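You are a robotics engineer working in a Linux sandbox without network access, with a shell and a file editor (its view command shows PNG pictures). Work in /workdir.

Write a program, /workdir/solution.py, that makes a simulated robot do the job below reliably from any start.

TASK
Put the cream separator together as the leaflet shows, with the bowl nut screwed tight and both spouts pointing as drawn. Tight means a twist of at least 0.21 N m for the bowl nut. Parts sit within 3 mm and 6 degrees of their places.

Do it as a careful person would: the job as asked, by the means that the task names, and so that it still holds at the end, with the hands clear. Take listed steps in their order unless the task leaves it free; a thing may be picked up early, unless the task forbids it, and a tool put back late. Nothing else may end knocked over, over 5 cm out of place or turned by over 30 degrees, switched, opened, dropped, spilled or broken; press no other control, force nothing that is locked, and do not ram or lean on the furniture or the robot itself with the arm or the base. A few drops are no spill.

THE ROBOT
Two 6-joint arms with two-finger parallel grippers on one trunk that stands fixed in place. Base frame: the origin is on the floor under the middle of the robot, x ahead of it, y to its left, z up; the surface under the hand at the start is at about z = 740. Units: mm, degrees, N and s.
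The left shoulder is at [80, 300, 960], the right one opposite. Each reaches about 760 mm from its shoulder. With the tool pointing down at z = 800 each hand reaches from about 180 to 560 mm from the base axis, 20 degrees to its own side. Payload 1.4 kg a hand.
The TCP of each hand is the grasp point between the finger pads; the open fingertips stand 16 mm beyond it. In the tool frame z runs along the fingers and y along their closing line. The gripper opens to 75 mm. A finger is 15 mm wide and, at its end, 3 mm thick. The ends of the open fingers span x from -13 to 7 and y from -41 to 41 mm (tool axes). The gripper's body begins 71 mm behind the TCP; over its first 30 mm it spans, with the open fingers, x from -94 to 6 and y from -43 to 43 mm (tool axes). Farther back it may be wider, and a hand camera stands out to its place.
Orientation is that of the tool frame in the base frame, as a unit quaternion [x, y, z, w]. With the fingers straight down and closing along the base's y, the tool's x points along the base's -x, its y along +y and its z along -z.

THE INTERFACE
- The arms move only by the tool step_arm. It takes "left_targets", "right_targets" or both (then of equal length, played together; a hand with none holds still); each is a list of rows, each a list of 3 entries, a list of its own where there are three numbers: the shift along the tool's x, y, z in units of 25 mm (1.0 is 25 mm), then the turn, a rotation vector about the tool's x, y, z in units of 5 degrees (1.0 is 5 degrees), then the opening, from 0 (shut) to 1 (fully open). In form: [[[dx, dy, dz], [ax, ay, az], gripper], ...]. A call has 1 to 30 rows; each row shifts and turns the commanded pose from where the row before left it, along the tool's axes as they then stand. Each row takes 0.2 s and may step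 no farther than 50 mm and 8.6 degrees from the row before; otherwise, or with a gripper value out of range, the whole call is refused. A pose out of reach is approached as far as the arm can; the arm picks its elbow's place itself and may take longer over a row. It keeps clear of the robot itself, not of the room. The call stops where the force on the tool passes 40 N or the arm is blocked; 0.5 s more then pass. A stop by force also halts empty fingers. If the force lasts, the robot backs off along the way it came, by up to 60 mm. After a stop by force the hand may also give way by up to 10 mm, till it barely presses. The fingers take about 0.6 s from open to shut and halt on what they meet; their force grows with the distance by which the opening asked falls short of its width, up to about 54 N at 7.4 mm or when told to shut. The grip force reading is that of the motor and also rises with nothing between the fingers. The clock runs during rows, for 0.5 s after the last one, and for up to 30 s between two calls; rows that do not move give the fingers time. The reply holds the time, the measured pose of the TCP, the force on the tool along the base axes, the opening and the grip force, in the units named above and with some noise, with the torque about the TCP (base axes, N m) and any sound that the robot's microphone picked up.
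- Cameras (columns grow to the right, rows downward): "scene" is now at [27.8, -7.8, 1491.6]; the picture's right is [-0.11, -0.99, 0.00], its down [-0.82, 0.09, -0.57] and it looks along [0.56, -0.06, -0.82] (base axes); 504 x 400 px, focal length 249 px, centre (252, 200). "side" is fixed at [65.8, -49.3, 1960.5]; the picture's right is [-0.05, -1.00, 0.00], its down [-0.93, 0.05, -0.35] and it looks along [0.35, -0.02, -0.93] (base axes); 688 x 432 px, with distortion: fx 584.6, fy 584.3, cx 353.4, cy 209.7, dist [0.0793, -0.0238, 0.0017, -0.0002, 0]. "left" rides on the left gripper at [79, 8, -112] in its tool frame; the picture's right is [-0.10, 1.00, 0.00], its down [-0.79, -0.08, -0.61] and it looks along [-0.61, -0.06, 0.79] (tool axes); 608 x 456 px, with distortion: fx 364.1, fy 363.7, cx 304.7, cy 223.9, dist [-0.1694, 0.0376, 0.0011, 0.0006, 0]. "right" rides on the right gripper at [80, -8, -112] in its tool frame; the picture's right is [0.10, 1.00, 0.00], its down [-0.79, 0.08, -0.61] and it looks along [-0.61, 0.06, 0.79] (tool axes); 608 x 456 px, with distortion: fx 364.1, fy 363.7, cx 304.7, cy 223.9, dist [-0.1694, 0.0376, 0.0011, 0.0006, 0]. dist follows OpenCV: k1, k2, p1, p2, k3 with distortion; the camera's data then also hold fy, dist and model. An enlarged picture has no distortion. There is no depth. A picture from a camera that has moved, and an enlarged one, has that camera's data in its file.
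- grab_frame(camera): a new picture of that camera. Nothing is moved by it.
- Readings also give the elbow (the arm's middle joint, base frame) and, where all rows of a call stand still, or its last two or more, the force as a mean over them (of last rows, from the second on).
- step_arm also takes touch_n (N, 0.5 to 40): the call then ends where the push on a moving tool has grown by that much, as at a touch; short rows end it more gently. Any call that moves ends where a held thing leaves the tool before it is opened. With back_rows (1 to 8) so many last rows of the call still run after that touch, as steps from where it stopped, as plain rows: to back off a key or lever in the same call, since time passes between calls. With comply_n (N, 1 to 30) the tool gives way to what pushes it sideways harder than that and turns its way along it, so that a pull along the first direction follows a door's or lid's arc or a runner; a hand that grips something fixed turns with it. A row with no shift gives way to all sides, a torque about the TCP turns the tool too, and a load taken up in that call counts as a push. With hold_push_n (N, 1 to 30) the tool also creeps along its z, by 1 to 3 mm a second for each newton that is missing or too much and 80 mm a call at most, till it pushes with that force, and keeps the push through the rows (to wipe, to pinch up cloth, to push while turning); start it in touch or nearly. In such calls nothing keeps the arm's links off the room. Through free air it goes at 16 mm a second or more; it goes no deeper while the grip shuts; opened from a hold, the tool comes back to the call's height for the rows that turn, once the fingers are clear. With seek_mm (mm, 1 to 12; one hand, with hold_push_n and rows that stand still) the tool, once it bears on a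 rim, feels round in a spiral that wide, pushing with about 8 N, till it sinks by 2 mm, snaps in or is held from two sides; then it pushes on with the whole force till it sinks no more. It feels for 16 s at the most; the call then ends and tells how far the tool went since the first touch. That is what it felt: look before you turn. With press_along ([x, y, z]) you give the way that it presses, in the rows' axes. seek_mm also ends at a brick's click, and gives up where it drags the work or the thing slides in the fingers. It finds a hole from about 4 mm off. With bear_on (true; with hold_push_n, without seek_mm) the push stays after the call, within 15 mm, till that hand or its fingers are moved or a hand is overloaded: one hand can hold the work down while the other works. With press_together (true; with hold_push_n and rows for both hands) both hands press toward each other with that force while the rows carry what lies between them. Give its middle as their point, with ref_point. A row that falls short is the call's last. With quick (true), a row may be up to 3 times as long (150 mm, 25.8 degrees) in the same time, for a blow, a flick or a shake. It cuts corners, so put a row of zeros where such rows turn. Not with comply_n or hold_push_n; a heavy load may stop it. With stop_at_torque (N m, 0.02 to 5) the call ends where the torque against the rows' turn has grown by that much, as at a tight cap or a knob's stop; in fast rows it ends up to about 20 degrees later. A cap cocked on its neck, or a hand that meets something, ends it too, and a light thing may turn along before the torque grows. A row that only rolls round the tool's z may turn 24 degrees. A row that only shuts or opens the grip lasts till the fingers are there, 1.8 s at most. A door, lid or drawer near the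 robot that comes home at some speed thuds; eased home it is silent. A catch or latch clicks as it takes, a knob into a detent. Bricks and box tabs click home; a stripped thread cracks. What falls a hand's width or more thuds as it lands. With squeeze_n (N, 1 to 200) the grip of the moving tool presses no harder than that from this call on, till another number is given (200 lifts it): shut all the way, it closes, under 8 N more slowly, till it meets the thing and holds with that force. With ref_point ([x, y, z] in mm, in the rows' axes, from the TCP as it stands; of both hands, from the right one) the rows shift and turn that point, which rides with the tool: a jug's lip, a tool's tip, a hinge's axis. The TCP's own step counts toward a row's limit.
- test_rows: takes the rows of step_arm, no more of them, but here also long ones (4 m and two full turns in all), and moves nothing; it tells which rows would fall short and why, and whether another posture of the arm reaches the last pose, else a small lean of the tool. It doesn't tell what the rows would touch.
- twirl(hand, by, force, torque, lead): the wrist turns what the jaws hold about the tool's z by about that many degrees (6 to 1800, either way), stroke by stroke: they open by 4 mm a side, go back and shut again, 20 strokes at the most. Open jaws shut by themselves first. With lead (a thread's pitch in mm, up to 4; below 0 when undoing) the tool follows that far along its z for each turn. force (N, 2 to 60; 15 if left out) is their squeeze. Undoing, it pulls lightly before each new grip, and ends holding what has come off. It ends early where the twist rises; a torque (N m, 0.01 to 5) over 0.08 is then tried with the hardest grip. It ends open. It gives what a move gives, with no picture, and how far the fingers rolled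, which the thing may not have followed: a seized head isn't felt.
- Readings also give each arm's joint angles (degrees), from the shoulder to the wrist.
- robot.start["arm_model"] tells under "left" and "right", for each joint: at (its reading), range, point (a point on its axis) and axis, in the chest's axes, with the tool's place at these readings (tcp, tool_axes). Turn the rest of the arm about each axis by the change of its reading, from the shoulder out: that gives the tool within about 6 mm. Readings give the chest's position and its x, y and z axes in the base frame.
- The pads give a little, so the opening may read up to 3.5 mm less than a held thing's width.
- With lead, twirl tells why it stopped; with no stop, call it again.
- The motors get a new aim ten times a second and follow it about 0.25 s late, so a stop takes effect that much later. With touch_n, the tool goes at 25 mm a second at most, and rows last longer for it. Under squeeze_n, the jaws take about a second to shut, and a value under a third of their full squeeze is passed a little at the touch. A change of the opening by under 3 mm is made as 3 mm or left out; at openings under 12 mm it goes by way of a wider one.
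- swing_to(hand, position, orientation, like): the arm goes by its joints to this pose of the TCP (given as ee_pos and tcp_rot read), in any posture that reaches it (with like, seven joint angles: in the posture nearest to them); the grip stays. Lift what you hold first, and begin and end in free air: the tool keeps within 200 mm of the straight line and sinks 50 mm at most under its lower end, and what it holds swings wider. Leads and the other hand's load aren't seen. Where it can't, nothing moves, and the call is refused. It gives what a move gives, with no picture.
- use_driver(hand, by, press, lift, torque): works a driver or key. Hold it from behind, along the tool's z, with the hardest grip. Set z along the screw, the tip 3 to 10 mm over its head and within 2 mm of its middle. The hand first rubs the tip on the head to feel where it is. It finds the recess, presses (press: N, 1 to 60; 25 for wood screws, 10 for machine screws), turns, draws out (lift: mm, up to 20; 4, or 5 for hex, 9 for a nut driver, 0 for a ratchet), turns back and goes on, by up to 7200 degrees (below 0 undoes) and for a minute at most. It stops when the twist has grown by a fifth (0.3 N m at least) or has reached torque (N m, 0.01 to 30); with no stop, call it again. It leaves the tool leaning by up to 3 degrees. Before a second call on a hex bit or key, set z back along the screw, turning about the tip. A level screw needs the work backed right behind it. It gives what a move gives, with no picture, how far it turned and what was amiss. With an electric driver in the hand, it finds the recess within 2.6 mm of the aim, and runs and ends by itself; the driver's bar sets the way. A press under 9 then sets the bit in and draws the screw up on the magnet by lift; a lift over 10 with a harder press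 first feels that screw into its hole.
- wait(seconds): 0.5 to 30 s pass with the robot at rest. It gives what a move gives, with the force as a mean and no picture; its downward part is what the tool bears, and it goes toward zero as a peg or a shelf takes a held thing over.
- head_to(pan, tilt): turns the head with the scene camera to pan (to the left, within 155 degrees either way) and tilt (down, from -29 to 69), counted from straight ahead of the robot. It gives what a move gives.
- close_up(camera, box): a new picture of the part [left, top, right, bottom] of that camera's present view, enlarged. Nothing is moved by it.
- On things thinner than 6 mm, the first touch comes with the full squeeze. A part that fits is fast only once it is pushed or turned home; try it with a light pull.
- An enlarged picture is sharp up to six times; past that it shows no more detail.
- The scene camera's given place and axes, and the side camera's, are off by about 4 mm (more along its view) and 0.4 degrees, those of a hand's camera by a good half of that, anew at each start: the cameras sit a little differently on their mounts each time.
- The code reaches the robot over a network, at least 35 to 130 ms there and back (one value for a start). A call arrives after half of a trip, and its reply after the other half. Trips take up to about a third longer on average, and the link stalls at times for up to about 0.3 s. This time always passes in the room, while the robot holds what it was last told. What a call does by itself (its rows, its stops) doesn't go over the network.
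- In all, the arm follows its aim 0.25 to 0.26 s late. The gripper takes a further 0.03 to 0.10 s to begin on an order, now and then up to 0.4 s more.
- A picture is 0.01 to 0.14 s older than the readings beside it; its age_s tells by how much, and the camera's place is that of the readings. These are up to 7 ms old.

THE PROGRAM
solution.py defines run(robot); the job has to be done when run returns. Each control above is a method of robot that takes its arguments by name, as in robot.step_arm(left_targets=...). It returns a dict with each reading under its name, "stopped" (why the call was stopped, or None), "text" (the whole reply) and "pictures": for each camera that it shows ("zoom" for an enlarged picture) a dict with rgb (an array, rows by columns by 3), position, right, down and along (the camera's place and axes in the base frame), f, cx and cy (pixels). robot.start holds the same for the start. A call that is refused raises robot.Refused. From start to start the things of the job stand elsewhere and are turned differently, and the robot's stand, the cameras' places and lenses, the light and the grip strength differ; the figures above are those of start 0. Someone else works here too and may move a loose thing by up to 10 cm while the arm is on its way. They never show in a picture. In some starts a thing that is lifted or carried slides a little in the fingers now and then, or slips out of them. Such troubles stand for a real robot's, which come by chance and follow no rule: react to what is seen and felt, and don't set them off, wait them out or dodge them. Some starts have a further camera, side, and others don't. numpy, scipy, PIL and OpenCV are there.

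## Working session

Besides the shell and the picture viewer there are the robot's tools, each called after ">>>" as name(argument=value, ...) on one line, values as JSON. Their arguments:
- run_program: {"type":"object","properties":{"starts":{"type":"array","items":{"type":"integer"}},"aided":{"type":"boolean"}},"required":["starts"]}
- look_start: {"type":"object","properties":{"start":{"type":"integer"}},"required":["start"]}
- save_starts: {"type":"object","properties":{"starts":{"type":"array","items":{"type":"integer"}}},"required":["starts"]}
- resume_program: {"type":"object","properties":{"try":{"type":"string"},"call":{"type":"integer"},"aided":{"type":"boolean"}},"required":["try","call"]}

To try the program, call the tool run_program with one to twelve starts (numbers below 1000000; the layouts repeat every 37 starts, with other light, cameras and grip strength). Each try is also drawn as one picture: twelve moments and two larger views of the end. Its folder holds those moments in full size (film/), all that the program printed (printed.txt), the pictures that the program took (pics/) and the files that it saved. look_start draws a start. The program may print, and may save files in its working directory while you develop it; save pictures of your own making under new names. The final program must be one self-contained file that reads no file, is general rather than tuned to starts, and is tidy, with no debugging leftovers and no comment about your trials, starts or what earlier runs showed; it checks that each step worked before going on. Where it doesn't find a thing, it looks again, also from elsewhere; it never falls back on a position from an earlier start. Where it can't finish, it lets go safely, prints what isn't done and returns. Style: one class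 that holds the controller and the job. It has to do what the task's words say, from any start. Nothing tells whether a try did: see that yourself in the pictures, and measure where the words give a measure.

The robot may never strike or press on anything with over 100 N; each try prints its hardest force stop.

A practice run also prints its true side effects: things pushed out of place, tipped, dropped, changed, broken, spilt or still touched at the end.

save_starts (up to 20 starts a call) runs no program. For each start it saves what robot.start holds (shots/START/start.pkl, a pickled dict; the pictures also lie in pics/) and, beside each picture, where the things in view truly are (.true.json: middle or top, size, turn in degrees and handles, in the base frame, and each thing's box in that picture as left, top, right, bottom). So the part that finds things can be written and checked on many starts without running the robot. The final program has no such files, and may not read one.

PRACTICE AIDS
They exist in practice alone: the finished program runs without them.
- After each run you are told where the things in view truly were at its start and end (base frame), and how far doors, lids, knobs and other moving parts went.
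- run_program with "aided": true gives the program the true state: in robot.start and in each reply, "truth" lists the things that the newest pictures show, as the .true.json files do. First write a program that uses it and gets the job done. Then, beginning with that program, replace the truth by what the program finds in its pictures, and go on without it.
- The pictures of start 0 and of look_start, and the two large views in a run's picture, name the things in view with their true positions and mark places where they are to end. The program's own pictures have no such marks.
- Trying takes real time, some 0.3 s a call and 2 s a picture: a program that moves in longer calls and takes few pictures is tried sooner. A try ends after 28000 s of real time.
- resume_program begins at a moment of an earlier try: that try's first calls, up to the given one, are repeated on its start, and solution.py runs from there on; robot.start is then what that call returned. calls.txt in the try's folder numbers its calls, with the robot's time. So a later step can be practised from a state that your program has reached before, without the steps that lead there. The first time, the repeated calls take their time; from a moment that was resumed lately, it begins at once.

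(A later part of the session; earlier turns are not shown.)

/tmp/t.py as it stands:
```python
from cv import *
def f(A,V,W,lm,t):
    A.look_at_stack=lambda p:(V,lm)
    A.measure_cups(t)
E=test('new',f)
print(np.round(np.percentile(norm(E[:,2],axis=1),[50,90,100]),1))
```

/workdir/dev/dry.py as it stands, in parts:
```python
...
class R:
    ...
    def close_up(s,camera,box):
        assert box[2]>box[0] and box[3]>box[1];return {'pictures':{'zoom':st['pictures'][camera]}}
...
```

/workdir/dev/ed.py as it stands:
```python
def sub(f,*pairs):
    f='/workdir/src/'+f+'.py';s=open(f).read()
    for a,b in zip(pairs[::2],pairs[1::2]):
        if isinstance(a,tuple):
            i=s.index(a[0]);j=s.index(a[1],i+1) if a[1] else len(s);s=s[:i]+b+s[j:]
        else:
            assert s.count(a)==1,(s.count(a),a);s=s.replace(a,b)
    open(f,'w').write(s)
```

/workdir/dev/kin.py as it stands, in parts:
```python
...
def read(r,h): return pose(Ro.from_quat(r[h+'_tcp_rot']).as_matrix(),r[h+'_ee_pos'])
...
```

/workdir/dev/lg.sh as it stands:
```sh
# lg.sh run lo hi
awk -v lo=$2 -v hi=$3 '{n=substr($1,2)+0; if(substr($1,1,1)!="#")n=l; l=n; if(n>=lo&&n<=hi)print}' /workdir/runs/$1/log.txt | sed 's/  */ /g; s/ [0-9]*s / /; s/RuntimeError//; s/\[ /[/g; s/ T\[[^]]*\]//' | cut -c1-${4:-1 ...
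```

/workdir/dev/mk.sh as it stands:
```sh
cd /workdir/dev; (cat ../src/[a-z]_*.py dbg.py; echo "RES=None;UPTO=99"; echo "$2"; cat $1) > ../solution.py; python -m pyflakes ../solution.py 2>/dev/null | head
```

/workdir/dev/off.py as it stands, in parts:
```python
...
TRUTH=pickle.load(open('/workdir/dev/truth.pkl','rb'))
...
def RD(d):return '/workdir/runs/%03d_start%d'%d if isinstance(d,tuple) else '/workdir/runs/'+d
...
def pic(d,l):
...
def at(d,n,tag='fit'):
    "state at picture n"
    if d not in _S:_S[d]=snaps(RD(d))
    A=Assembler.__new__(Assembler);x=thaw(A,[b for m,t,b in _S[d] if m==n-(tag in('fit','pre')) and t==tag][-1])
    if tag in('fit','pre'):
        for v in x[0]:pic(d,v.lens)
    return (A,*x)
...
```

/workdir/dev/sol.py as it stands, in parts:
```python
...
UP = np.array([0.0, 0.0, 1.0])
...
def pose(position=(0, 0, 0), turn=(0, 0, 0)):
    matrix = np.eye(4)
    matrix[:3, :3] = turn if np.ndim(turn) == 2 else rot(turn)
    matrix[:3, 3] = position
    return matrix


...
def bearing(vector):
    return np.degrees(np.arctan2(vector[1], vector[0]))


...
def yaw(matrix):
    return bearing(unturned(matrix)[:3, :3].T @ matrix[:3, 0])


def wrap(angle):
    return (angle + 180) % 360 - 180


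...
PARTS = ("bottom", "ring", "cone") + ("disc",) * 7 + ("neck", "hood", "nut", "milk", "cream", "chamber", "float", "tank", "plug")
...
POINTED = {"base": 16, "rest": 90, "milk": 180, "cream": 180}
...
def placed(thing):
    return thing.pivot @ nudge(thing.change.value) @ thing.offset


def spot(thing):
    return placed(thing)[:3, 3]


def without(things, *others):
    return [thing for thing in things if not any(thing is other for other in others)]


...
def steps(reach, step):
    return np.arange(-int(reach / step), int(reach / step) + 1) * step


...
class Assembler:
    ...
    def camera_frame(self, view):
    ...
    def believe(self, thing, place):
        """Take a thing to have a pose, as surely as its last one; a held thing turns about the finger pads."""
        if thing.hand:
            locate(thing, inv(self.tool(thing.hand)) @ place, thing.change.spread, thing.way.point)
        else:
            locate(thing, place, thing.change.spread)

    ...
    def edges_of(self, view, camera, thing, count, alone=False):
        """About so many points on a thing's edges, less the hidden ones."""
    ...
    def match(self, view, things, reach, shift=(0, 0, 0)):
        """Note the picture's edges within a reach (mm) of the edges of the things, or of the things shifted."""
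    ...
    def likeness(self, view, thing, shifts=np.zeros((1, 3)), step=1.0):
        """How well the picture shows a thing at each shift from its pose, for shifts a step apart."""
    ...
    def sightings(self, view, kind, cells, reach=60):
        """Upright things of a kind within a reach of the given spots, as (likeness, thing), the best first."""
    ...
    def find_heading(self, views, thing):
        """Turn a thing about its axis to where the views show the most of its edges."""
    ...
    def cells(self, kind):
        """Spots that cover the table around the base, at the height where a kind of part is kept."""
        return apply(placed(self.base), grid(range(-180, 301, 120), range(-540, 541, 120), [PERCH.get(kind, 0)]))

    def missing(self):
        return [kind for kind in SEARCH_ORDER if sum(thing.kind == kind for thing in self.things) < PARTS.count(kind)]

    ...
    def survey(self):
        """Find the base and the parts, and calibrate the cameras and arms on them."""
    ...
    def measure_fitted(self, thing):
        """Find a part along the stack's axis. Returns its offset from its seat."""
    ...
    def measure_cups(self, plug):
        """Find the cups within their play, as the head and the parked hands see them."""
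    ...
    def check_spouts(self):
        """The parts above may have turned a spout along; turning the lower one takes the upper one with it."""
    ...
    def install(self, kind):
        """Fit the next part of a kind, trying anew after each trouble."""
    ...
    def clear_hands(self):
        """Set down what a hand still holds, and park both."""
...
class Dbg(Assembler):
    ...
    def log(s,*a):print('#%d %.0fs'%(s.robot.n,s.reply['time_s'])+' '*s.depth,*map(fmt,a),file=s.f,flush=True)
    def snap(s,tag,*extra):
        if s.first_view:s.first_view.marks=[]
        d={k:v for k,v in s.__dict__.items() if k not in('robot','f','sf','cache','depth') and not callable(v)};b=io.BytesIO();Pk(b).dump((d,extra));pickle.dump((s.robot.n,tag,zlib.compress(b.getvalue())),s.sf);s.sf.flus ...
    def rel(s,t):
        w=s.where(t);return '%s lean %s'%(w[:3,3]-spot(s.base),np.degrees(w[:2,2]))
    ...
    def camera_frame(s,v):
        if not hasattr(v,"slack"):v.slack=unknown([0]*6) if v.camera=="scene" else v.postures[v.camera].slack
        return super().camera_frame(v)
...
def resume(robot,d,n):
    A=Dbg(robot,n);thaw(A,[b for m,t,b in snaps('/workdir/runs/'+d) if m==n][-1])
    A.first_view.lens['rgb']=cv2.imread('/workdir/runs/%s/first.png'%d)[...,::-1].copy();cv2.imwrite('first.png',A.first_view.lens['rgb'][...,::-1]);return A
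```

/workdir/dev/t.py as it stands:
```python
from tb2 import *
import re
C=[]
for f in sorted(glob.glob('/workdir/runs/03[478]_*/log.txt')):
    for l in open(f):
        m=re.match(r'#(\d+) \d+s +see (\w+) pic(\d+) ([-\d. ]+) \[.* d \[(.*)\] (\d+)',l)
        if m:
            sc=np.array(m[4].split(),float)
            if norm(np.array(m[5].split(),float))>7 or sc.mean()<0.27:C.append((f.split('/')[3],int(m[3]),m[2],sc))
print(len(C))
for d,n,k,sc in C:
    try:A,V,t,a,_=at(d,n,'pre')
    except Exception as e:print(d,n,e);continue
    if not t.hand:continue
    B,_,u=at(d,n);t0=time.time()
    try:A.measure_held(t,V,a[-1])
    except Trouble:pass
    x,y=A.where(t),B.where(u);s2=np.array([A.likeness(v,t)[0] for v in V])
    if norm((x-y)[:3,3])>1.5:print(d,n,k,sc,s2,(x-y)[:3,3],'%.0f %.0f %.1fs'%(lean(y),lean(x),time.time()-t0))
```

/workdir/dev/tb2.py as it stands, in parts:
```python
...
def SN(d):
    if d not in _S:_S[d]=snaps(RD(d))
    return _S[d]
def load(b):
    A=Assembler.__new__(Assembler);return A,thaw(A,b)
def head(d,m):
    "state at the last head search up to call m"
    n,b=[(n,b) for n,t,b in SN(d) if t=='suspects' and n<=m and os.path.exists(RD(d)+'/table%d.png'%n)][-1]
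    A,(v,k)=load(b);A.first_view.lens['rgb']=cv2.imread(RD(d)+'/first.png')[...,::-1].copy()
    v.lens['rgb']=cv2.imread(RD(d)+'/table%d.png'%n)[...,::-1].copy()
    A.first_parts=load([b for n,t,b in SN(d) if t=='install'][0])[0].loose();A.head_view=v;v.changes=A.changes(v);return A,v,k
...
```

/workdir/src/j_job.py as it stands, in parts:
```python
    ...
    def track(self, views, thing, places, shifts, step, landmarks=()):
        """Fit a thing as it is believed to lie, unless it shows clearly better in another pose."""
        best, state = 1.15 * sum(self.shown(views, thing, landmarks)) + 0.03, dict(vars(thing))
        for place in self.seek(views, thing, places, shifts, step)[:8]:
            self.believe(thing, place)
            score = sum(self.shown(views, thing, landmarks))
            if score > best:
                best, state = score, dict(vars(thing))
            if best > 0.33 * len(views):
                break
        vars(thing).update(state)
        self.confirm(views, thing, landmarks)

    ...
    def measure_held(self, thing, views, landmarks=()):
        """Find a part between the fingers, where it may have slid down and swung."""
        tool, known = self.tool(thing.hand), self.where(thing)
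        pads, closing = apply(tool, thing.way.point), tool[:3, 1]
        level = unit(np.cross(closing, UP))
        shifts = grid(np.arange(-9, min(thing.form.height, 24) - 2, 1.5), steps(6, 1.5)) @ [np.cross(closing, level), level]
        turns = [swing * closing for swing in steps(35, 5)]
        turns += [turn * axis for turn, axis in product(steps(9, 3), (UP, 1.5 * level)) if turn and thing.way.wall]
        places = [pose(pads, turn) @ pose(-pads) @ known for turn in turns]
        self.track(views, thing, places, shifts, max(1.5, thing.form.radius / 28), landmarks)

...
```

```bash
cd /workdir/dev; sed -i 's/if best > 0.33 \* len(views)/if best > 0.45 * len(views)/' ../src/j_job.py; python t.py; sed -i 's/max(1.5, thing.form.radius \/ 28), landmarks/1.5, landmarks/' ../src/j_job.py; python t.py
```

```text
53
034_start45 1023 tank [0.53] [0.48] [-4.48 -1.38 -0.85] 3 3 0.5s
037_start73 108 ring [0.4] [0.6] [ 0.4   1.94 -7.69] 9 4 0.6s
037_start77 896 tank [0.39] [0.46] [ 5.88  0.99 -0.24] 4 5 0.5s
037_start82 1113 tank [0.52] [0.5] [-1.21 -1.28  0.22] 3 3 0.5s
038_start78 1060 tank [0.26 0.1  0.  ] [0.34 0.35 0.34] [  6.46 -27.08 -45.83] 35 6 5.8s
038_start78 1067 tank [0.18 0.11 0.3 ] [0.15 0.17 0.33] [  4.56 -15.86  -6.43] 9 19 5.5s
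038_start89 1235 plug [0.18 0.01 0.22] [0.12 0.07 0.38] [-5.66  0.04 -2.27] 6 10 8.2s
038_start89 1242 plug [0.19 0.04 0.22] [0.01 0.13 0.39] [-0.22 -0.44 -4.42] 1 1 6.5s
038_start89 1249 plug [0.14 0.07 0.31] [0.12 0.07 0.37] [-2.24 -0.14  0.06] 2 4 6.4s
53
037_start73 108 ring [0.4] [0.6] [ 0.4   1.94 -7.69] 9 4 0.6s
037_start77 896 tank [0.39] [0.46] [ 5.88  0.99 -0.24] 4 5 0.6s
038_start78 1060 tank [0.26 0.1  0.  ] [0.37 0.32 0.16] [  8.26 -24.44 -45.57] 35 6 6.7s
038_start78 1067 tank [0.18 0.11 0.3 ] [0.1  0.2  0.31] [  2.65 -10.21  -3.7 ] 9 14 5.8s
038_start78 1073 tank [0.53 0.27 0.44] [0.53 0.22 0.51] [-0.4  -2.69  0.69] 17 17 5.6s
038_start89 1235 plug [0.18 0.01 0.22] [0.12 0.07 0.38] [-5.66  0.04 -2.27] 6 10 6.8s
038_start89 1242 plug [0.19 0.04 0.22] [0.01 0.13 0.39] [-0.22 -0.44 -4.42] 1 1 9.4s
038_start89 1249 plug [0.14 0.07 0.31] [0.12 0.07 0.37] [-2.24 -0.14  0.06] 2 4 6.1s
```

```bash
cd /workdir/dev; cat > t.py <<'E'
from tb2 import *
import re,sys
def curve(A,V,t,ang):
    p=placed(t);o=[]
    for a in ang:
        A.believe(t,p@pose(turn=a*UP));M=[A.edges_of(v,A.camera_frame(v)[0],t,200) for v in V]
        o.append(sum(len(m.points)*A.likeness(v,t,step=3)[0] for v,m in zip(V,M) if m))
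    A.believe(t,p);return np.array(o)
ang=steps(180,3)
for f in sorted(glob.glob('/workdir/runs/03[478]_*/log.txt')):
    d=f.split('/')[3];s=int(d.split('start')[1]);o=[]
    I=[b for n,t,b in SN(d) if t=='install']
    for k in('milk','cream'):
        A,_=load(I[0]);v=A.first_view;v.lens['rgb']=cv2.imread(RD(d)+'/first.png')[...,::-1].copy()
        t=[x for x in A.things if x.kind==k][0];A.things=[x for x in A.things if x.kind in('base','tank','milk') and x is not t]
        tr=[x['yaw'] for x in TRUTH[s%37] if x['name']==k+' spout'][0]
        if sys.argv[1]=='s':
            sc,u=A.sightings(v,k,[spot(t)+(11,-17,0)])[0];c=curve(A,[v],u,ang);o.append('%s %.0f (%.2f)'%(k[0],wrap(yaw(placed(u))-tr),c[abs(ang)>15].max()/c.max()))
        else:
            for n in re.findall(r'see %s pic(\d+) .*\n.*accept'%k,open(f).read())[:1]:
                A,V,t=at(d,int(n));c=curve(A,V,t,ang);o.append('%s %.0f (%.2f)'%(k[0],ang[c.argmax()],c[abs(ang-ang[c.argmax()])>15].max()/c.max()))
    print(s,*o,end=' | ',flush=True)
E
python t.py s > /tmp/s.txt & (sleep 3; NB=1 python t.py f > /tmp/f.txt); wait; cat /tmp/s.txt; echo; cat /tmp/f.txt
```

```text
Still running in the background as job /tmp/bash_jobs.1000/ff92fff1b2d2 (pid 8110).
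```

```bash
cat /tmp/s.txt; echo; cat /tmp/f.txt; ps aux | grep "t.py" | head -3; uptime
```

```text
37 m 1 (0.76) c -0 (0.67) | 39 m -1 (0.85) c -1 (0.74) | 41 m 0 (0.79) c -0 (0.80) | 42 m 1 (0.74) c 1 (0.65) | 43 m -1 (0.78) c -0 (0.78) | 44 m -1 (0.76) c -1 (0.67) | 45 m -1 (0.70) c -0 (0.73) | 46 m 1 (0.76) c -1 (0.64) | 47 m 1 (0.77) c -1 (0.66) | 48 m -0 (0.75) c -0 (0.78) | 49 m -0 (0.72) c 1 (0.71) | 50 m 0 (0.78) c -1 (0.65) | 71 m -0 (0.69) c 0 (0.74) | 72 m 0 (0.68) c -1 (0.68) | 73 m 1 (0.67) c -0 (0.76) | 74 m 1 (0.78) c 0 (0.62) | 75 m -1 (0.77) c -1 (0.70) | 76 m -1 (0.82) c -2 (0.74) | 77 m 1 (0.67) c 1 (0.74) | 
agent     8144  0.0  0.0   4320  2628 ?        S    13:21   0:00 grep t.py
 13:21:04 up 16:52,  0 users,  load average: 1.47, 1.69, 1.24
```

```bash
cd /workdir/dev; cat > t2.py <<'E'
from ed import sub
sub('f_find',
('    def find_heading(','    def cells('),
'''    def find_heading(self, views, thing):
        """Turn a thing about its axis to where the views show the most of its edges; in doubt, not far."""
        known = placed(thing)

        def evidence(turn):
            self.believe(thing, known @ pose(turn=turn * UP))
            marks = [self.edges_of(view, self.camera_frame(view)[0], thing, 200) for view in views]
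            total = sum(len(mark.points) * self.likeness(view, thing, step=3)[0] for view, mark in zip(views, marks) if mark)
            return total * (1.06 if abs(turn) < 20 else 1)

        self.believe(thing, known @ pose(turn=max(steps(POINTED[thing.kind], 2.5), key=evidence) * UP))

''')
sub('b_shapes','"base": 16,','"base": 15,')
E
python t2.py; cat > t2.py <<'E'
from tb2 import *
exec(open('t.py').read().split('for f in')[0])
for f in sorted(glob.glob('/workdir/runs/03[78]_*/log.txt')):
    d=f.split('/')[3];s=int(d.split('start')[1]);o=[]
    P=[n for n,t,b in SN(d) if t=='parked']
    for n in [n for n,t,b in SN(d) if P and t=='fit' and n>P[0]][:2]:
        A,V,t=at(d,n+1);c=curve(A,V,t,ang);o.append('%s %.0f (%.2f)'%(t.kind[0],ang[c.argmax()],c[abs(ang-ang[c.argmax()])>15].max()/c.max()))
    print(s,*o,end=' | ',flush=True)
E
timeout 500 python t2.py; echo; cut -d'|' -f20- /tmp/s.txt
```

```text
71 m 0 (0.54) c 0 (0.53) | 72 m 0 (0.46) c 0 (0.56) | 73 m 0 (0.47) c 0 (0.52) | 74 m 0 (0.56) c 0 (0.63) | 75 m 0 (0.39) c 0 (0.56) | 76 m 0 (0.45) c 0 (0.58) | 77 m 0 (0.44) c 0 (0.60) | 78 | 79 m 0 (0.49) c 0 (0.54) | 80 | 81 m 0 (0.49) c 0 (0.63) | 82 m 0 (0.49) c 0 (0.68) | 75 m 0 (0.53) c 0 (0.59) | 78 m 0 (0.52) c 102 (0.51) | 79 m 0 (0.44) c 0 (0.55) | 80 m 0 (0.54) c 0 (0.48) | 82 | 83 m 0 (0.48) c 0 (0.52) | 84 m 0 (0.48) c 0 (0.53) | 85 m 0 (0.46) c 0 (0.50) | 86 m 0 (0.54) c 0 (0.55) | 87 | 88 m 0 (0.51) c 0 (0.66) | 89 m 0 (0.55) c 0 (0.60) | 
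 78 m -0 (0.80) c 0 (0.81) | 79 m 1 (0.75) c 0 (0.64) | 80 m -1 (0.76) c -1 (0.76) | 81 m -0 (0.76) c -1 (0.72) | 82 m -0 (0.71) c 0 (0.74) | 75 m -1 (0.77) c -1 (0.71) | 78 m -0 (0.79) c -1 (0.80) | 79 m 1 (0.75) c -0 (0.67) | 80 m -1 (0.76) c -0 (0.76) | 82 m -0 (0.70) c 0 (0.73) | 83 m 1 (0.77) c -1 (0.69) | 84 m 0 (0.77) c -1 (0.66) | 85 m -1 (0.76) c -0 (0.76) | 
```

```bash
cd /workdir/dev; pkill -f "t.py s"; cat > r2.py <<'E'
def final(A,tag):
    A.clear_hands();p=[t for t in A.things if t.kind=='plug'][0];A.stack=without(A.stack,p);A.measure_cups(p);b=spot(A.base)
    m=[(spot(A.stack[i])-b) for i in (15,16,18)];o=A.measure_fitted(p)
    tr={t['name']:np.array(t['centre'][:2]) for t in A.robot.close_up(camera='scene',box=[100,100,400,300]).get('truth') or []}
    A.log('FINAL',tag,*m,'plug',A.rel(p),'true',*[tr[k]-tr['bowl bottom'] for k in('float chamber','float') if k in tr and 'bowl bottom' in tr]);A.stack.append(p)
def run(robot):
    A=resume(robot,*RES) if RES else Dbg(robot)
    try:
        if not RES:A.survey();A.log('missing',A.missing(),spot(A.base),bearing(placed(A.base)[:,0]))
        for k in PARTS[len(A.stack)-1:UPTO]:A.install(k)
        A.clear_hands();A.snap('parked')
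        if UPTO>30:A.check_spouts();final(A,'')
    except Exception:A.log(traceback.format_exc());print('exc')
    A.snap('end');print('fitted',len(A.stack)-1,'cpu %.0f'%time.process_time())
E
cat > odd.py <<'E'
import sys,glob,re
for f in sorted(glob.glob('/workdir/runs/%s_*/log.txt'%sys.argv[1])):
    o=[];k=''
    for l in open(f):
        if 'FINAL' in l:break
        m=re.match(r'#(\d+) \d+s +(.*)',l)
        if not m:continue
        n,r=m[1],m[2];w=r.split()
        if w[0]=='install':k=w[1]
        if w[0]=='!!':o.append('%s %s !%s:%s'%(n,k,w[1],r.split("'")[1].split(': ')[-1][:22] if "'" in r else r))
        elif r.endswith('False') and w[0] in('accept','lower'):o.append('%s %s %s'%(n,k,w[0][:3]))
        elif w[0] in('aim','tuck_in','set_aside'):o.append('%s %s %s'%(n,k,w[0]))
        elif w[0]=='work_fingers' and w[-1]!='EXC' and float(w[2])>0 and abs(float(w[2])-float(w[-1]))>1.5:o.append('%s %s open %s>%s'%(n,k,w[2],w[-1]))
    if o:print(f.split('/')[3][1:].replace('_start','/'),' | '.join(o[:9]))
E
python odd.py "03[478]"
```

```text
34/37 345 disc low | 439 disc low | 455 disc low | 470 disc low
34/39 826 milk acc | 835 milk !grip:the hand is held back | 840 milk acc | 877 milk low
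34/41 127 ring acc | 127 ring tuck_in | 285 disc !grip:the hand is held back | 291 disc !grip:the hand is held back | 300 disc !grip:the hand is held back | 306 disc !grip:the hand is held back | 369 disc low | 369 disc !align:a pose is out of reach | 378 disc !align:the force on the tool 
34/42 469 hood !grip:it is not where it was
34/44 256 disc low | 435 neck !work_fingers:the force on the tool 
34/45 356 disc low | 371 disc low | 386 disc low | 803 milk acc | 895 cream acc
34/46 266 disc low | 285 disc low | 302 disc low | 430 disc low | 502 disc !grip:the hand is held back | 953 chamber !put_on:the held thing left th
34/47 123 ring acc | 123 ring tuck_in | 301 disc low | 794 milk !grip:the hand is held back
34/48 239 disc low | 256 disc low | 357 disc low | 373 disc low | 391 disc low
34/50 234 disc low | 253 disc low | 270 disc low | 521 hood !put_on:the held thing left th | 546 hood !grip:it is not where it was | 574 hood set_aside | 612 hood !grip:it has been moved | 616 hood !grip:it has been moved | 623 hood !grip:the hand is held back
37/71 104 bottom low | 260 disc low | 276 disc low | 293 disc low
37/72 106 bottom low | 159 ring acc | 159 ring tuck_in | 532 nut !put_on:the held thing left th
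37/73 128 ring acc | 128 ring tuck_in | 264 disc low | 559 nut !grip:it is not where it was
37/74 902 tank low
37/75 763 milk acc
37/76 141 cone !grip:it is not where it was | 842 milk acc | 851 milk !grip:the hand is held back | 856 milk acc
37/77 782 cream !put_on:it does not go on
37/78 110 ring !grip:the hand is held back | 287 disc low | 304 disc low | 324 disc low | 386 disc set_aside | 450 disc set_aside | 462 disc !lower:the held thing left th | 487 disc !grip:the hand is held back | 491 disc !grip:it has been moved
37/79 287 disc low | 305 disc low | 321 disc low | 779 milk !grip:it is not where it was
37/80 135 ring acc | 135 ring tuck_in | 243 disc !put_on:the held thing left th | 283 disc !grip:the hand is held back | 287 disc !grip:it has been moved | 297 disc !grip:the fingers missed it | 312 disc !grip:the fingers missed it | 323 disc !grip:the fingers missed it | 338 disc !grip:the fingers missed it
37/81 136 ring acc | 136 ring tuck_in
37/82 140 ring acc | 140 ring tuck_in | 232 disc low | 417 disc low | 433 disc low | 884 milk acc | 972 cream acc | 1235 plug acc | 1304 plug acc
38/75 446 neck low | 458 neck low | 475 neck low | 778 milk !grip:it is not where it was | 848 milk acc
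38/78 337 disc set_aside | 395 disc set_aside | 530 hood !grip:the fingers missed it | 534 hood !grip:it is not where it was | 850 milk acc | 1028 tank !grip:it is not where it was | 1174 plug aim | 1174 plug !aim:a pose is out of reach
38/79 145 ring acc | 145 ring tuck_in | 312 disc low | 331 disc low
38/80 125 ring acc | 125 ring tuck_in
38/82 155 cone !put_on:the held thing left th | 186 cone !grip:the fingers missed it | 190 cone !grip:it is not where it was | 195 cone open 14.00>43.70 | 233 cone !inspect:the held thing left th | 829 cone !install:it is not to be found
38/83 130 ring acc | 130 ring tuck_in | 381 disc low | 568 nut !put_on:the held thing left th | 598 nut !put_on:the held thing left th | 988 float !grip:the fingers missed it | 992 float !grip:it is not where it was
38/84 110 ring !put_on:the held thing left th | 158 ring !put_on:it does not go on | 173 ring acc | 173 ring tuck_in | 313 disc low
38/85 66 bottom !grip:it is not where it was
38/86 925 tank acc
38/87 93 bottom acc | 234 disc open 66>58.50 | 238 disc !accept:it is not where it was | 239 disc open 66>58.50 | 243 disc open 14.00>50.20 | 265 disc !grip:the hand is held back | 269 disc !grip:it has been moved | 278 disc !grip:the hand is held back | 287 disc !grip:the hand is held back
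38/88 139 ring acc | 139 ring tuck_in | 473 neck !work_fingers:the held thing left th | 477 neck !grip:it is not where it was | 543 hood !grip:the held thing left th | 856 milk !grip:the hand is held back
38/89 101 ring !grip:the hand is held back | 851 milk acc
```

```bash
cd /workdir/dev; sh lg.sh 038_start79 300 314 120 | grep -v "stack\|settle"; sh lg.sh 038_start75 436 482 120 | grep -v "stack\|settle" | tail -22;  sh lg.sh 038_start88 463 560 130 | grep -v "stack\|settle\| at \|tumble" | head -50
```

```text
#301 lower disc [447.2 25.8 873. ]
#302 at [-1.1 -0.5 157.9] lean [0.1 -0. ] F[1. -0.1 0.7] o50.4
#303 at [-2. 0.1 155.8] lean [0.3 -0.1] F[-0.4 -0.9 1.1] o50.4
#304 at [0.1 -0.8 153.9] lean [-0.1 0. ] F[0.2 -0.3 0.3] o50.4
#305 at [-1. -0.2 150.5] lean [0. -0.1] F[0.5 0.7 0.1] o50.4
#306 at [-0.2 -0.3 147.5] lean [-0.1 0.1] F[-0.1 -0.3 0.3] o50.4
#307 at [-0.1 -0.3 139.9] lean [-0. 0.1] F[0.6 0.2 0.4] o50.4
#308 at [1. -0.4 139.1] lean [-0.4 0.2] F[-1.8 -0.3 5. ] o50.4
#309 at [0.6 -0.9 138.9] lean [-0.6 0.3] F[-0.3 1. 4. ] o50.4
#310 at [0.5 -1.3 139. ] lean [-0.6 0.1] F[-1.6 1.5 3.2] o50.4
#311 at [0.7 -1.2 139.1] lean [-0.6 0.1] F[-2.1 1.7 3. ] o50.4
#312 lower -> False
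#312 align disc l t30 s0 h-60 y30 c4.1 160
#457 at [1.6 -0.1 150.3] lean [-0.4 0.1] F[-3.5 -3.6 1.8] o25.7
#458 lower -> False
#458 align neck r t30 s0 h40 y-10 c3.4 160
#461 see neck pic462 0.53 0.66 [0.2 0.1 156.1] lean [0.1 0.6] d [-0.3 0. -0.4] 0
#466 lower neck [497.4 -13.9 884.6]
#467 at [-0.1 0.1 156.1] lean [-0. -0.1] F[2.3 0.7 0.3] o25.7
#468 at [-0.1 0.1 153.6] lean [-0.1 -0. ] F[1.1 -0.1 -0.1] o25.7
#469 at [0.4 0.1 151.5] lean [-0.2 -0.2] F[2.1 1. 3.4] o25.7
#470 at [0.3 0. 151.3] lean [-0.1 -0.2] F[-0.4 0.6 0.8] o25.7
#471 at [0.4 0.2 150.8] lean [-0.2 -0.2] F[1.2 1. 3.9] o25.7
#472 at [0.6 0.5 150.8] lean [-0.7 -0.4] F[-1.5 0.1 -0.4] o25.7
#473 at [0.5 0.7 151. ] lean [-0.2 -0.3] F[-3. -2. 0.7] o25.7
#474 at [0.5 1.1 151.1] lean [-0.4 -0.3] F[-2.3 -1.5 0.7] o25.7
#475 lower -> False
#475 let_go neck
#476 work_fingers right 45 -> 44.90
#480 see neck pic481 0.61 0.39 [0. 0.8 144.6] lean [0.5 -0.1]
#480 accept neck -> True
#480 install hood
#480 plan hood -> r t55 s0 h20 y20 c4.2
#480 grip hood r t55 s0 h20 y20 c4.2
#482 see hood pic483 0.51 [204.7 -44.4 0.3] lean [-0. 0.] d [0.9 0.4 0.3] 0
#464 see disc pic465 0.50 0.64 [0.1 -0.8 142.1] lean [-0.2 0.2]
#464 accept disc -> True
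#464 install neck
#464 plan neck -> r t25 s0 h-30 y60 c2.5
#464 grip neck r t25 s0 h-30 y60 c2.5
#466 see neck pic467 0.80 [-92.6 -328.9 22.9] lean [0. 0.] d [-0.2 0.8 -0.1] 0
#473 !! work_fingers ('stopped in row 1 (right hand): the held thing left the tool; the commanded pose is now the measured one')
#473 work_fingers right 0 18 -> EXC
#473 recover neck
#474 work_fingers right 45 -> 45.20
#475 plan neck -> r t25 s0 h-60 y90 c3.0
#475 grip neck r t25 s0 h-60 y90 c3.0
#477 see neck pic478 0.21 [-103. -309. 23.] lean [0. 0.] d [-10.4 19.9 0.1] 0
#477 !! grip ('it is not where it was expected')
#477 recover neck
#478 work_fingers right 45 -> 45.20
#479 search neck
#481 work_fingers right 14.00 -> 14.40
#483 see neck pic484 0.12 0.02 [-1.7 2.9 169.9] lean [-0.1 -0.8]
#492 inspect pic485 neck
#496 plan neck -> r t25 s0 h-45 y76 c7.5 cr
#496 grip neck r t25 s0 h-45 y76 c7.5 cr
#498 see neck pic499 0.53 [-98.6 -311.7 24.8] lean [-16.1 24.3] d [-0.1 -1.2 0.5] 0
#506 work_fingers right 0 18 -> 25.60
#508 see neck pic509 0.41 [-99.4 -312.3 52.3] lean [-16.5 23.8] d [0.8 -0.6 0.8] 1
#508 put_on neck r t25 s0 h-45 y76 c7.5 cr
#510 align neck r t25 s0 h-45 y76 c7.5 cr 188
#512 see neck pic513 0.43 0.69 [2. -0.9 200.8] lean [-0.2 -0.1] d [0.8 0.8 -1.2] 0
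#515 align neck r t25 s0 h-45 y76 c7.5 cr 160
#518 see neck pic519 0.50 0.71 [0.4 -0.3 161.5] lean [-0.1 0. ] d [0.3 0.2 -0.4] 0
#519 lower neck [492.9 -75.6 884.6]
#526 lower -> True
#526 let_go neck
#527 work_fingers right 45 -> 44.80
#531 see neck pic532 0.58 0.71 [0.4 0.8 144.8] lean [-0. -0.]
#531 accept neck -> True
#531 install hood
#531 plan hood -> r t35 s0 h0 y30 c1.0
#531 grip hood r t35 s0 h0 y30 c1.0
#533 see hood pic534 0.56 [127.6 -270. 0.1] lean [0. -0.] d [0.4 0.7 0.1] 0
#542 work_fingers right 0 30 -> 33.60
#543 !! grip ('stopped in row 6 (right hand): the held thing left the tool; the commanded pose is now the measured one')
#543 recover hood
#544 work_fingers right 55 -> 55.20
#545 search hood
#547 work_fingers right 14.00 -> 13.60
#549 see hood pic550 0.03 0.10 [-1.3 -0.1 113.9] lean [1. 0.5]
#558 inspect pic551 hood
```

```bash
cd /workdir/dev; grep -B1 "accept \(milk\|cream\|tank\|chamber\) -> False" ../runs/03[478]_*/log.txt | grep see | sed 's/.*runs.0//; s/.log.txt-//; s/  */ /g' | cut -c1-130; sh lg.sh 038_start78 835 850 140;  sh lg.sh 038_start89 836 851 140; sh lg.sh 037_start77 740 790 130 | grep -v "stack\|settle" | tail -32; sh lg.sh 038_start88 848 857
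```

```text
34_start39#826 1145s see milk pic827 0.61 0.62 0.21 [ 0.3 0.3 105. ] lean [ 0. -0.] amiss 49.1
34_start39#840 1165s see milk pic841 0.61 0.62 0.59 [ 0.3 0.2 104.6] lean [0.2 0.1] amiss 53.2
34_start45#803 1143s see milk pic804 0.62 0.74 0.68 [ -0.7 -0.4 104.9] lean [-0. -0.1] amiss -65.9
34_start45#895 1259s see cream pic896 0.61 0.66 0.47 [ 0.3 0.2 157. ] lean [-0. -0.] amiss -80.1
37_start75#763 1088s see milk pic764 0.58 0.74 0.59 [ 0.2 -0.5 104.9] lean [ 0.1 -0.1] amiss 99.5
37_start76#842 1220s see milk pic843 0.54 0.63 0.19 [ -0.3 0.9 104.9] lean [ 0. -0.2] amiss 50.2
37_start76#856 1239s see milk pic857 0.67 0.66 0.55 [ -0.3 0.5 104.6] lean [0.4 0.3] amiss 49.8
37_start82#884 1273s see milk pic885 0.59 0.76 0.62 [ -0.3 -0.2 104.9] lean [ 0. -0.2] amiss -69.0
37_start82#972 1392s see cream pic973 0.63 0.68 0.58 [ -0. 1.1 157. ] lean [ 0. -0.2] amiss -80.3
38_start75#848 1237s see milk pic849 0.63 0.73 0.43 [ 1.1 1. 104.9] lean [ 0.1 -0.3] amiss 101.3
38_start78#850 1272s see milk pic851 0.47 0.66 0.51 [ -0.6 -0.4 105. ] lean [-0.1 0.3] amiss 9.0
38_start86#925 1339s see tank pic926 0.20 0.18 0.34 [ 3.3 -0.2 228.1] lean [-0.4 -0.3]
38_start89#851 1213s see milk pic852 0.64 0.68 0.59 [ -0.3 -0.8 104.6] lean [-0.1 -0. ] amiss -52.9
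#835 settle 5 [-0.6 0.4 0.3] [-0.1 -0.1 0.2]
#835 lower milk [401.4 -70.9 845. ]
#836 at [-2.4 -0.6 115.8] lean [0.8 0.2] F[0.4 -0.6 -0.7] o3.1
#837 at [-1.8 -0.1 112. ] lean [0.2 0.1] F[0.4 -1.2 -1. ] o3.1
#838 at [-0.6 0.2 110. ] lean [0.2 0. ] F[1.1 0.1 -0.6] o3.1
#839 at [0.7 0.6 107.7] lean [-0.2 -0.1] F[0.2 -1.4 2.6] o3.1
#840 at [0.3 1.3 107.3] lean [-0.2 -0.5] F[0.3 -3.2 3.5] o3.1
#841 at [0.9 1. 105.5] lean [-0.3 -0.4] F[-1.9 -1.7 3.2] o3.1
#842 lower -> True
#843 settle 1 [-0.1 0.2 0.3] [-0.1 0.1 0.1]
#844 let_go milk
#845 work_fingers right 17 -> 17.10
#850 stack [-0.3 -0.2 0.1] [-0.4 1.3 0.3]
#850 see milk pic851 0.47 0.66 0.51 [-0.6 -0.4 105. ] lean [-0.1 0.3] amiss 9.0
#850 accept milk -> False
#850 plan milk -> r t25 s1 h30 y90 c1.3
#850 grip milk r t25 s1 h30 y90 c1.3
#837 stack [-0.7 0.5 -0.2] [-0.2 0.2 -0.1]
#837 see milk pic838 0.63 0.60 0.54 [0.3 -0.5 123.7] lean [-0.4 0.3] d [0.3 0.4 0.3] 0 amiss -50.0
#838 settle 1 [0.3 -0. -0.3] [0.2 0.3 0. ]
#838 lower milk [496.4 79.9 845. ]
#839 at [0.4 -0.2 116.6] lean [-0.3 0.2] F[1.3 1.5 -0.1] o3.1
#840 at [-2.1 0.2 110.4] lean [0.6 -0.1] F[-1.4 0.1 -1.5] o3.1
#841 at [2. -0.7 110.2] lean [-0.3 0.1] F[0.1 0.6 -0.3] o3.1
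#842 at [-0.3 -0.1 106.5] lean [0. 0.] F[1.2 0.5 -0.4] o3.1
#843 at [0.4 -0.2 105.4] lean [-0.1 0.1] F[-0.4 -0.3 -0.2] o3.1
#844 lower -> True
#844 settle 0 [-0.4 0.1 0. ] [0.1 0.1 0.1]
#845 let_go milk
#846 work_fingers left 17 -> 17.30
#851 stack [-0.1 -0.5 0.1] [0.3 -0.2 -0. ]
#851 see milk pic852 0.64 0.68 0.59 [-0.3 -0.8 104.6] lean [-0.1 -0. ] amiss -52.9
#851 accept milk -> False
#851 plan milk -> l t30 s-1 h-10 y90 c1.7
#851 grip milk l t30 s-1 h-10 y90 c1.7
#742 see milk pic743 0.61 0.69 0.58 [-0.4 -0.8 104.9] lean [0.1 0. ] amiss 0.1
#742 accept milk -> True
#742 install cream
#742 plan cream -> l t50 s-1 h70 y-89 c6.2
#742 grip cream l t50 s-1 h70 y-89 c6.2
#744 work_fingers right 14.00 -> 14.10
#746 see cream pic747 0.60 [-195.9 442.8 -0. ] lean [0. 0.] d [0.8 1.8 -0. ] 1 amiss -158.6
#756 work_fingers left 0 200 -> 3.30
#758 see cream pic759 0.43 [-194.8 440.6 25.7] lean [0.1 1.2] d [0.1 -1.6 -0.6] 1 amiss -158.9
#758 put_on cream l t50 s-1 h70 y-89 c6.2
#760 align cream l t50 s-1 h70 y-89 c6.2 192
#763 see cream pic764 0.44 0.52 0.47 [-3.3 4.7 198.2] lean [1. -0.7] d [-0. -1.8 -0.5] 1 amiss -1.0
#766 align cream l t50 s-1 h70 y-89 c6.2 171
#770 see cream pic771 0.46 0.57 0.45 [-0.3 -0.5 176.2] lean [-0.3 0.5] d [0.1 0.2 0.1] 0 amiss -0.3
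#775 lower cream [504.5 -118.7 897. ]
#776 at [-0.3 -0.2 169.7] lean [-0.1 -0. ] F[4.3 -2.3 -0.4] o3.3
#777 at [-0.3 -0.4 166.2] lean [-0.2 0. ] F[4.3 -3.3 0.7] o3.3
#778 at [-0.7 -0.9 166.7] lean [-0.2 0. ] F[2.8 -1.6 1.7] o3.3
#779 at [-0.5 -1.1 166.2] lean [-0. 0.1] F[0.2 -0.7 -0.1] o3.3
#780 at [-0.2 -0.8 162.3] lean [0.1 0. ] F[-1.6 0.7 -1.5] o3.3
#781 at [-1. -1.1 157.5] lean [-0. -0.] F[1.6 -1.1 -0.4] o3.3
#782 lower -> True
#782 !! put_on ('it does not go on')
#782 recover cream
#783 put_on cream l t50 s-1 h70 y-89 c6.2
#783 align cream l t50 s-1 h70 y-89 c6.2 171
#786 see cream pic787 0.45 0.56 0.44 [-1. -1.6 173.8] lean [0.2 -0.1] d [-0.1 -0. 0.1] 0 amiss 0.2
#848 work_fingers right 14.00 -> 14.00
#850 see milk pic851 0.80 [89.4 179.8 0.2] lean [0. -0.] d [0.2 -1.1 0.2] 2 amiss 66.7
#853 settle 2 [0.4 -0. 1.5] [-0.2 -0.5 0.1]
#856 settle 2 [-4.1 1.5 -5.1] [0.3 1.2 0.1]
#856 !! grip ('the hand is held back')
#856 recover milk
#857 work_fingers left 17 -> 17.20
```

```bash
cd /workdir/dev; sh mk.sh r2.py; rm -rf src_039; cp -r ../src src_039; df -h /workdir | tail -1
```

```text
/dev/vda        252G   11G   71G  14% /
```

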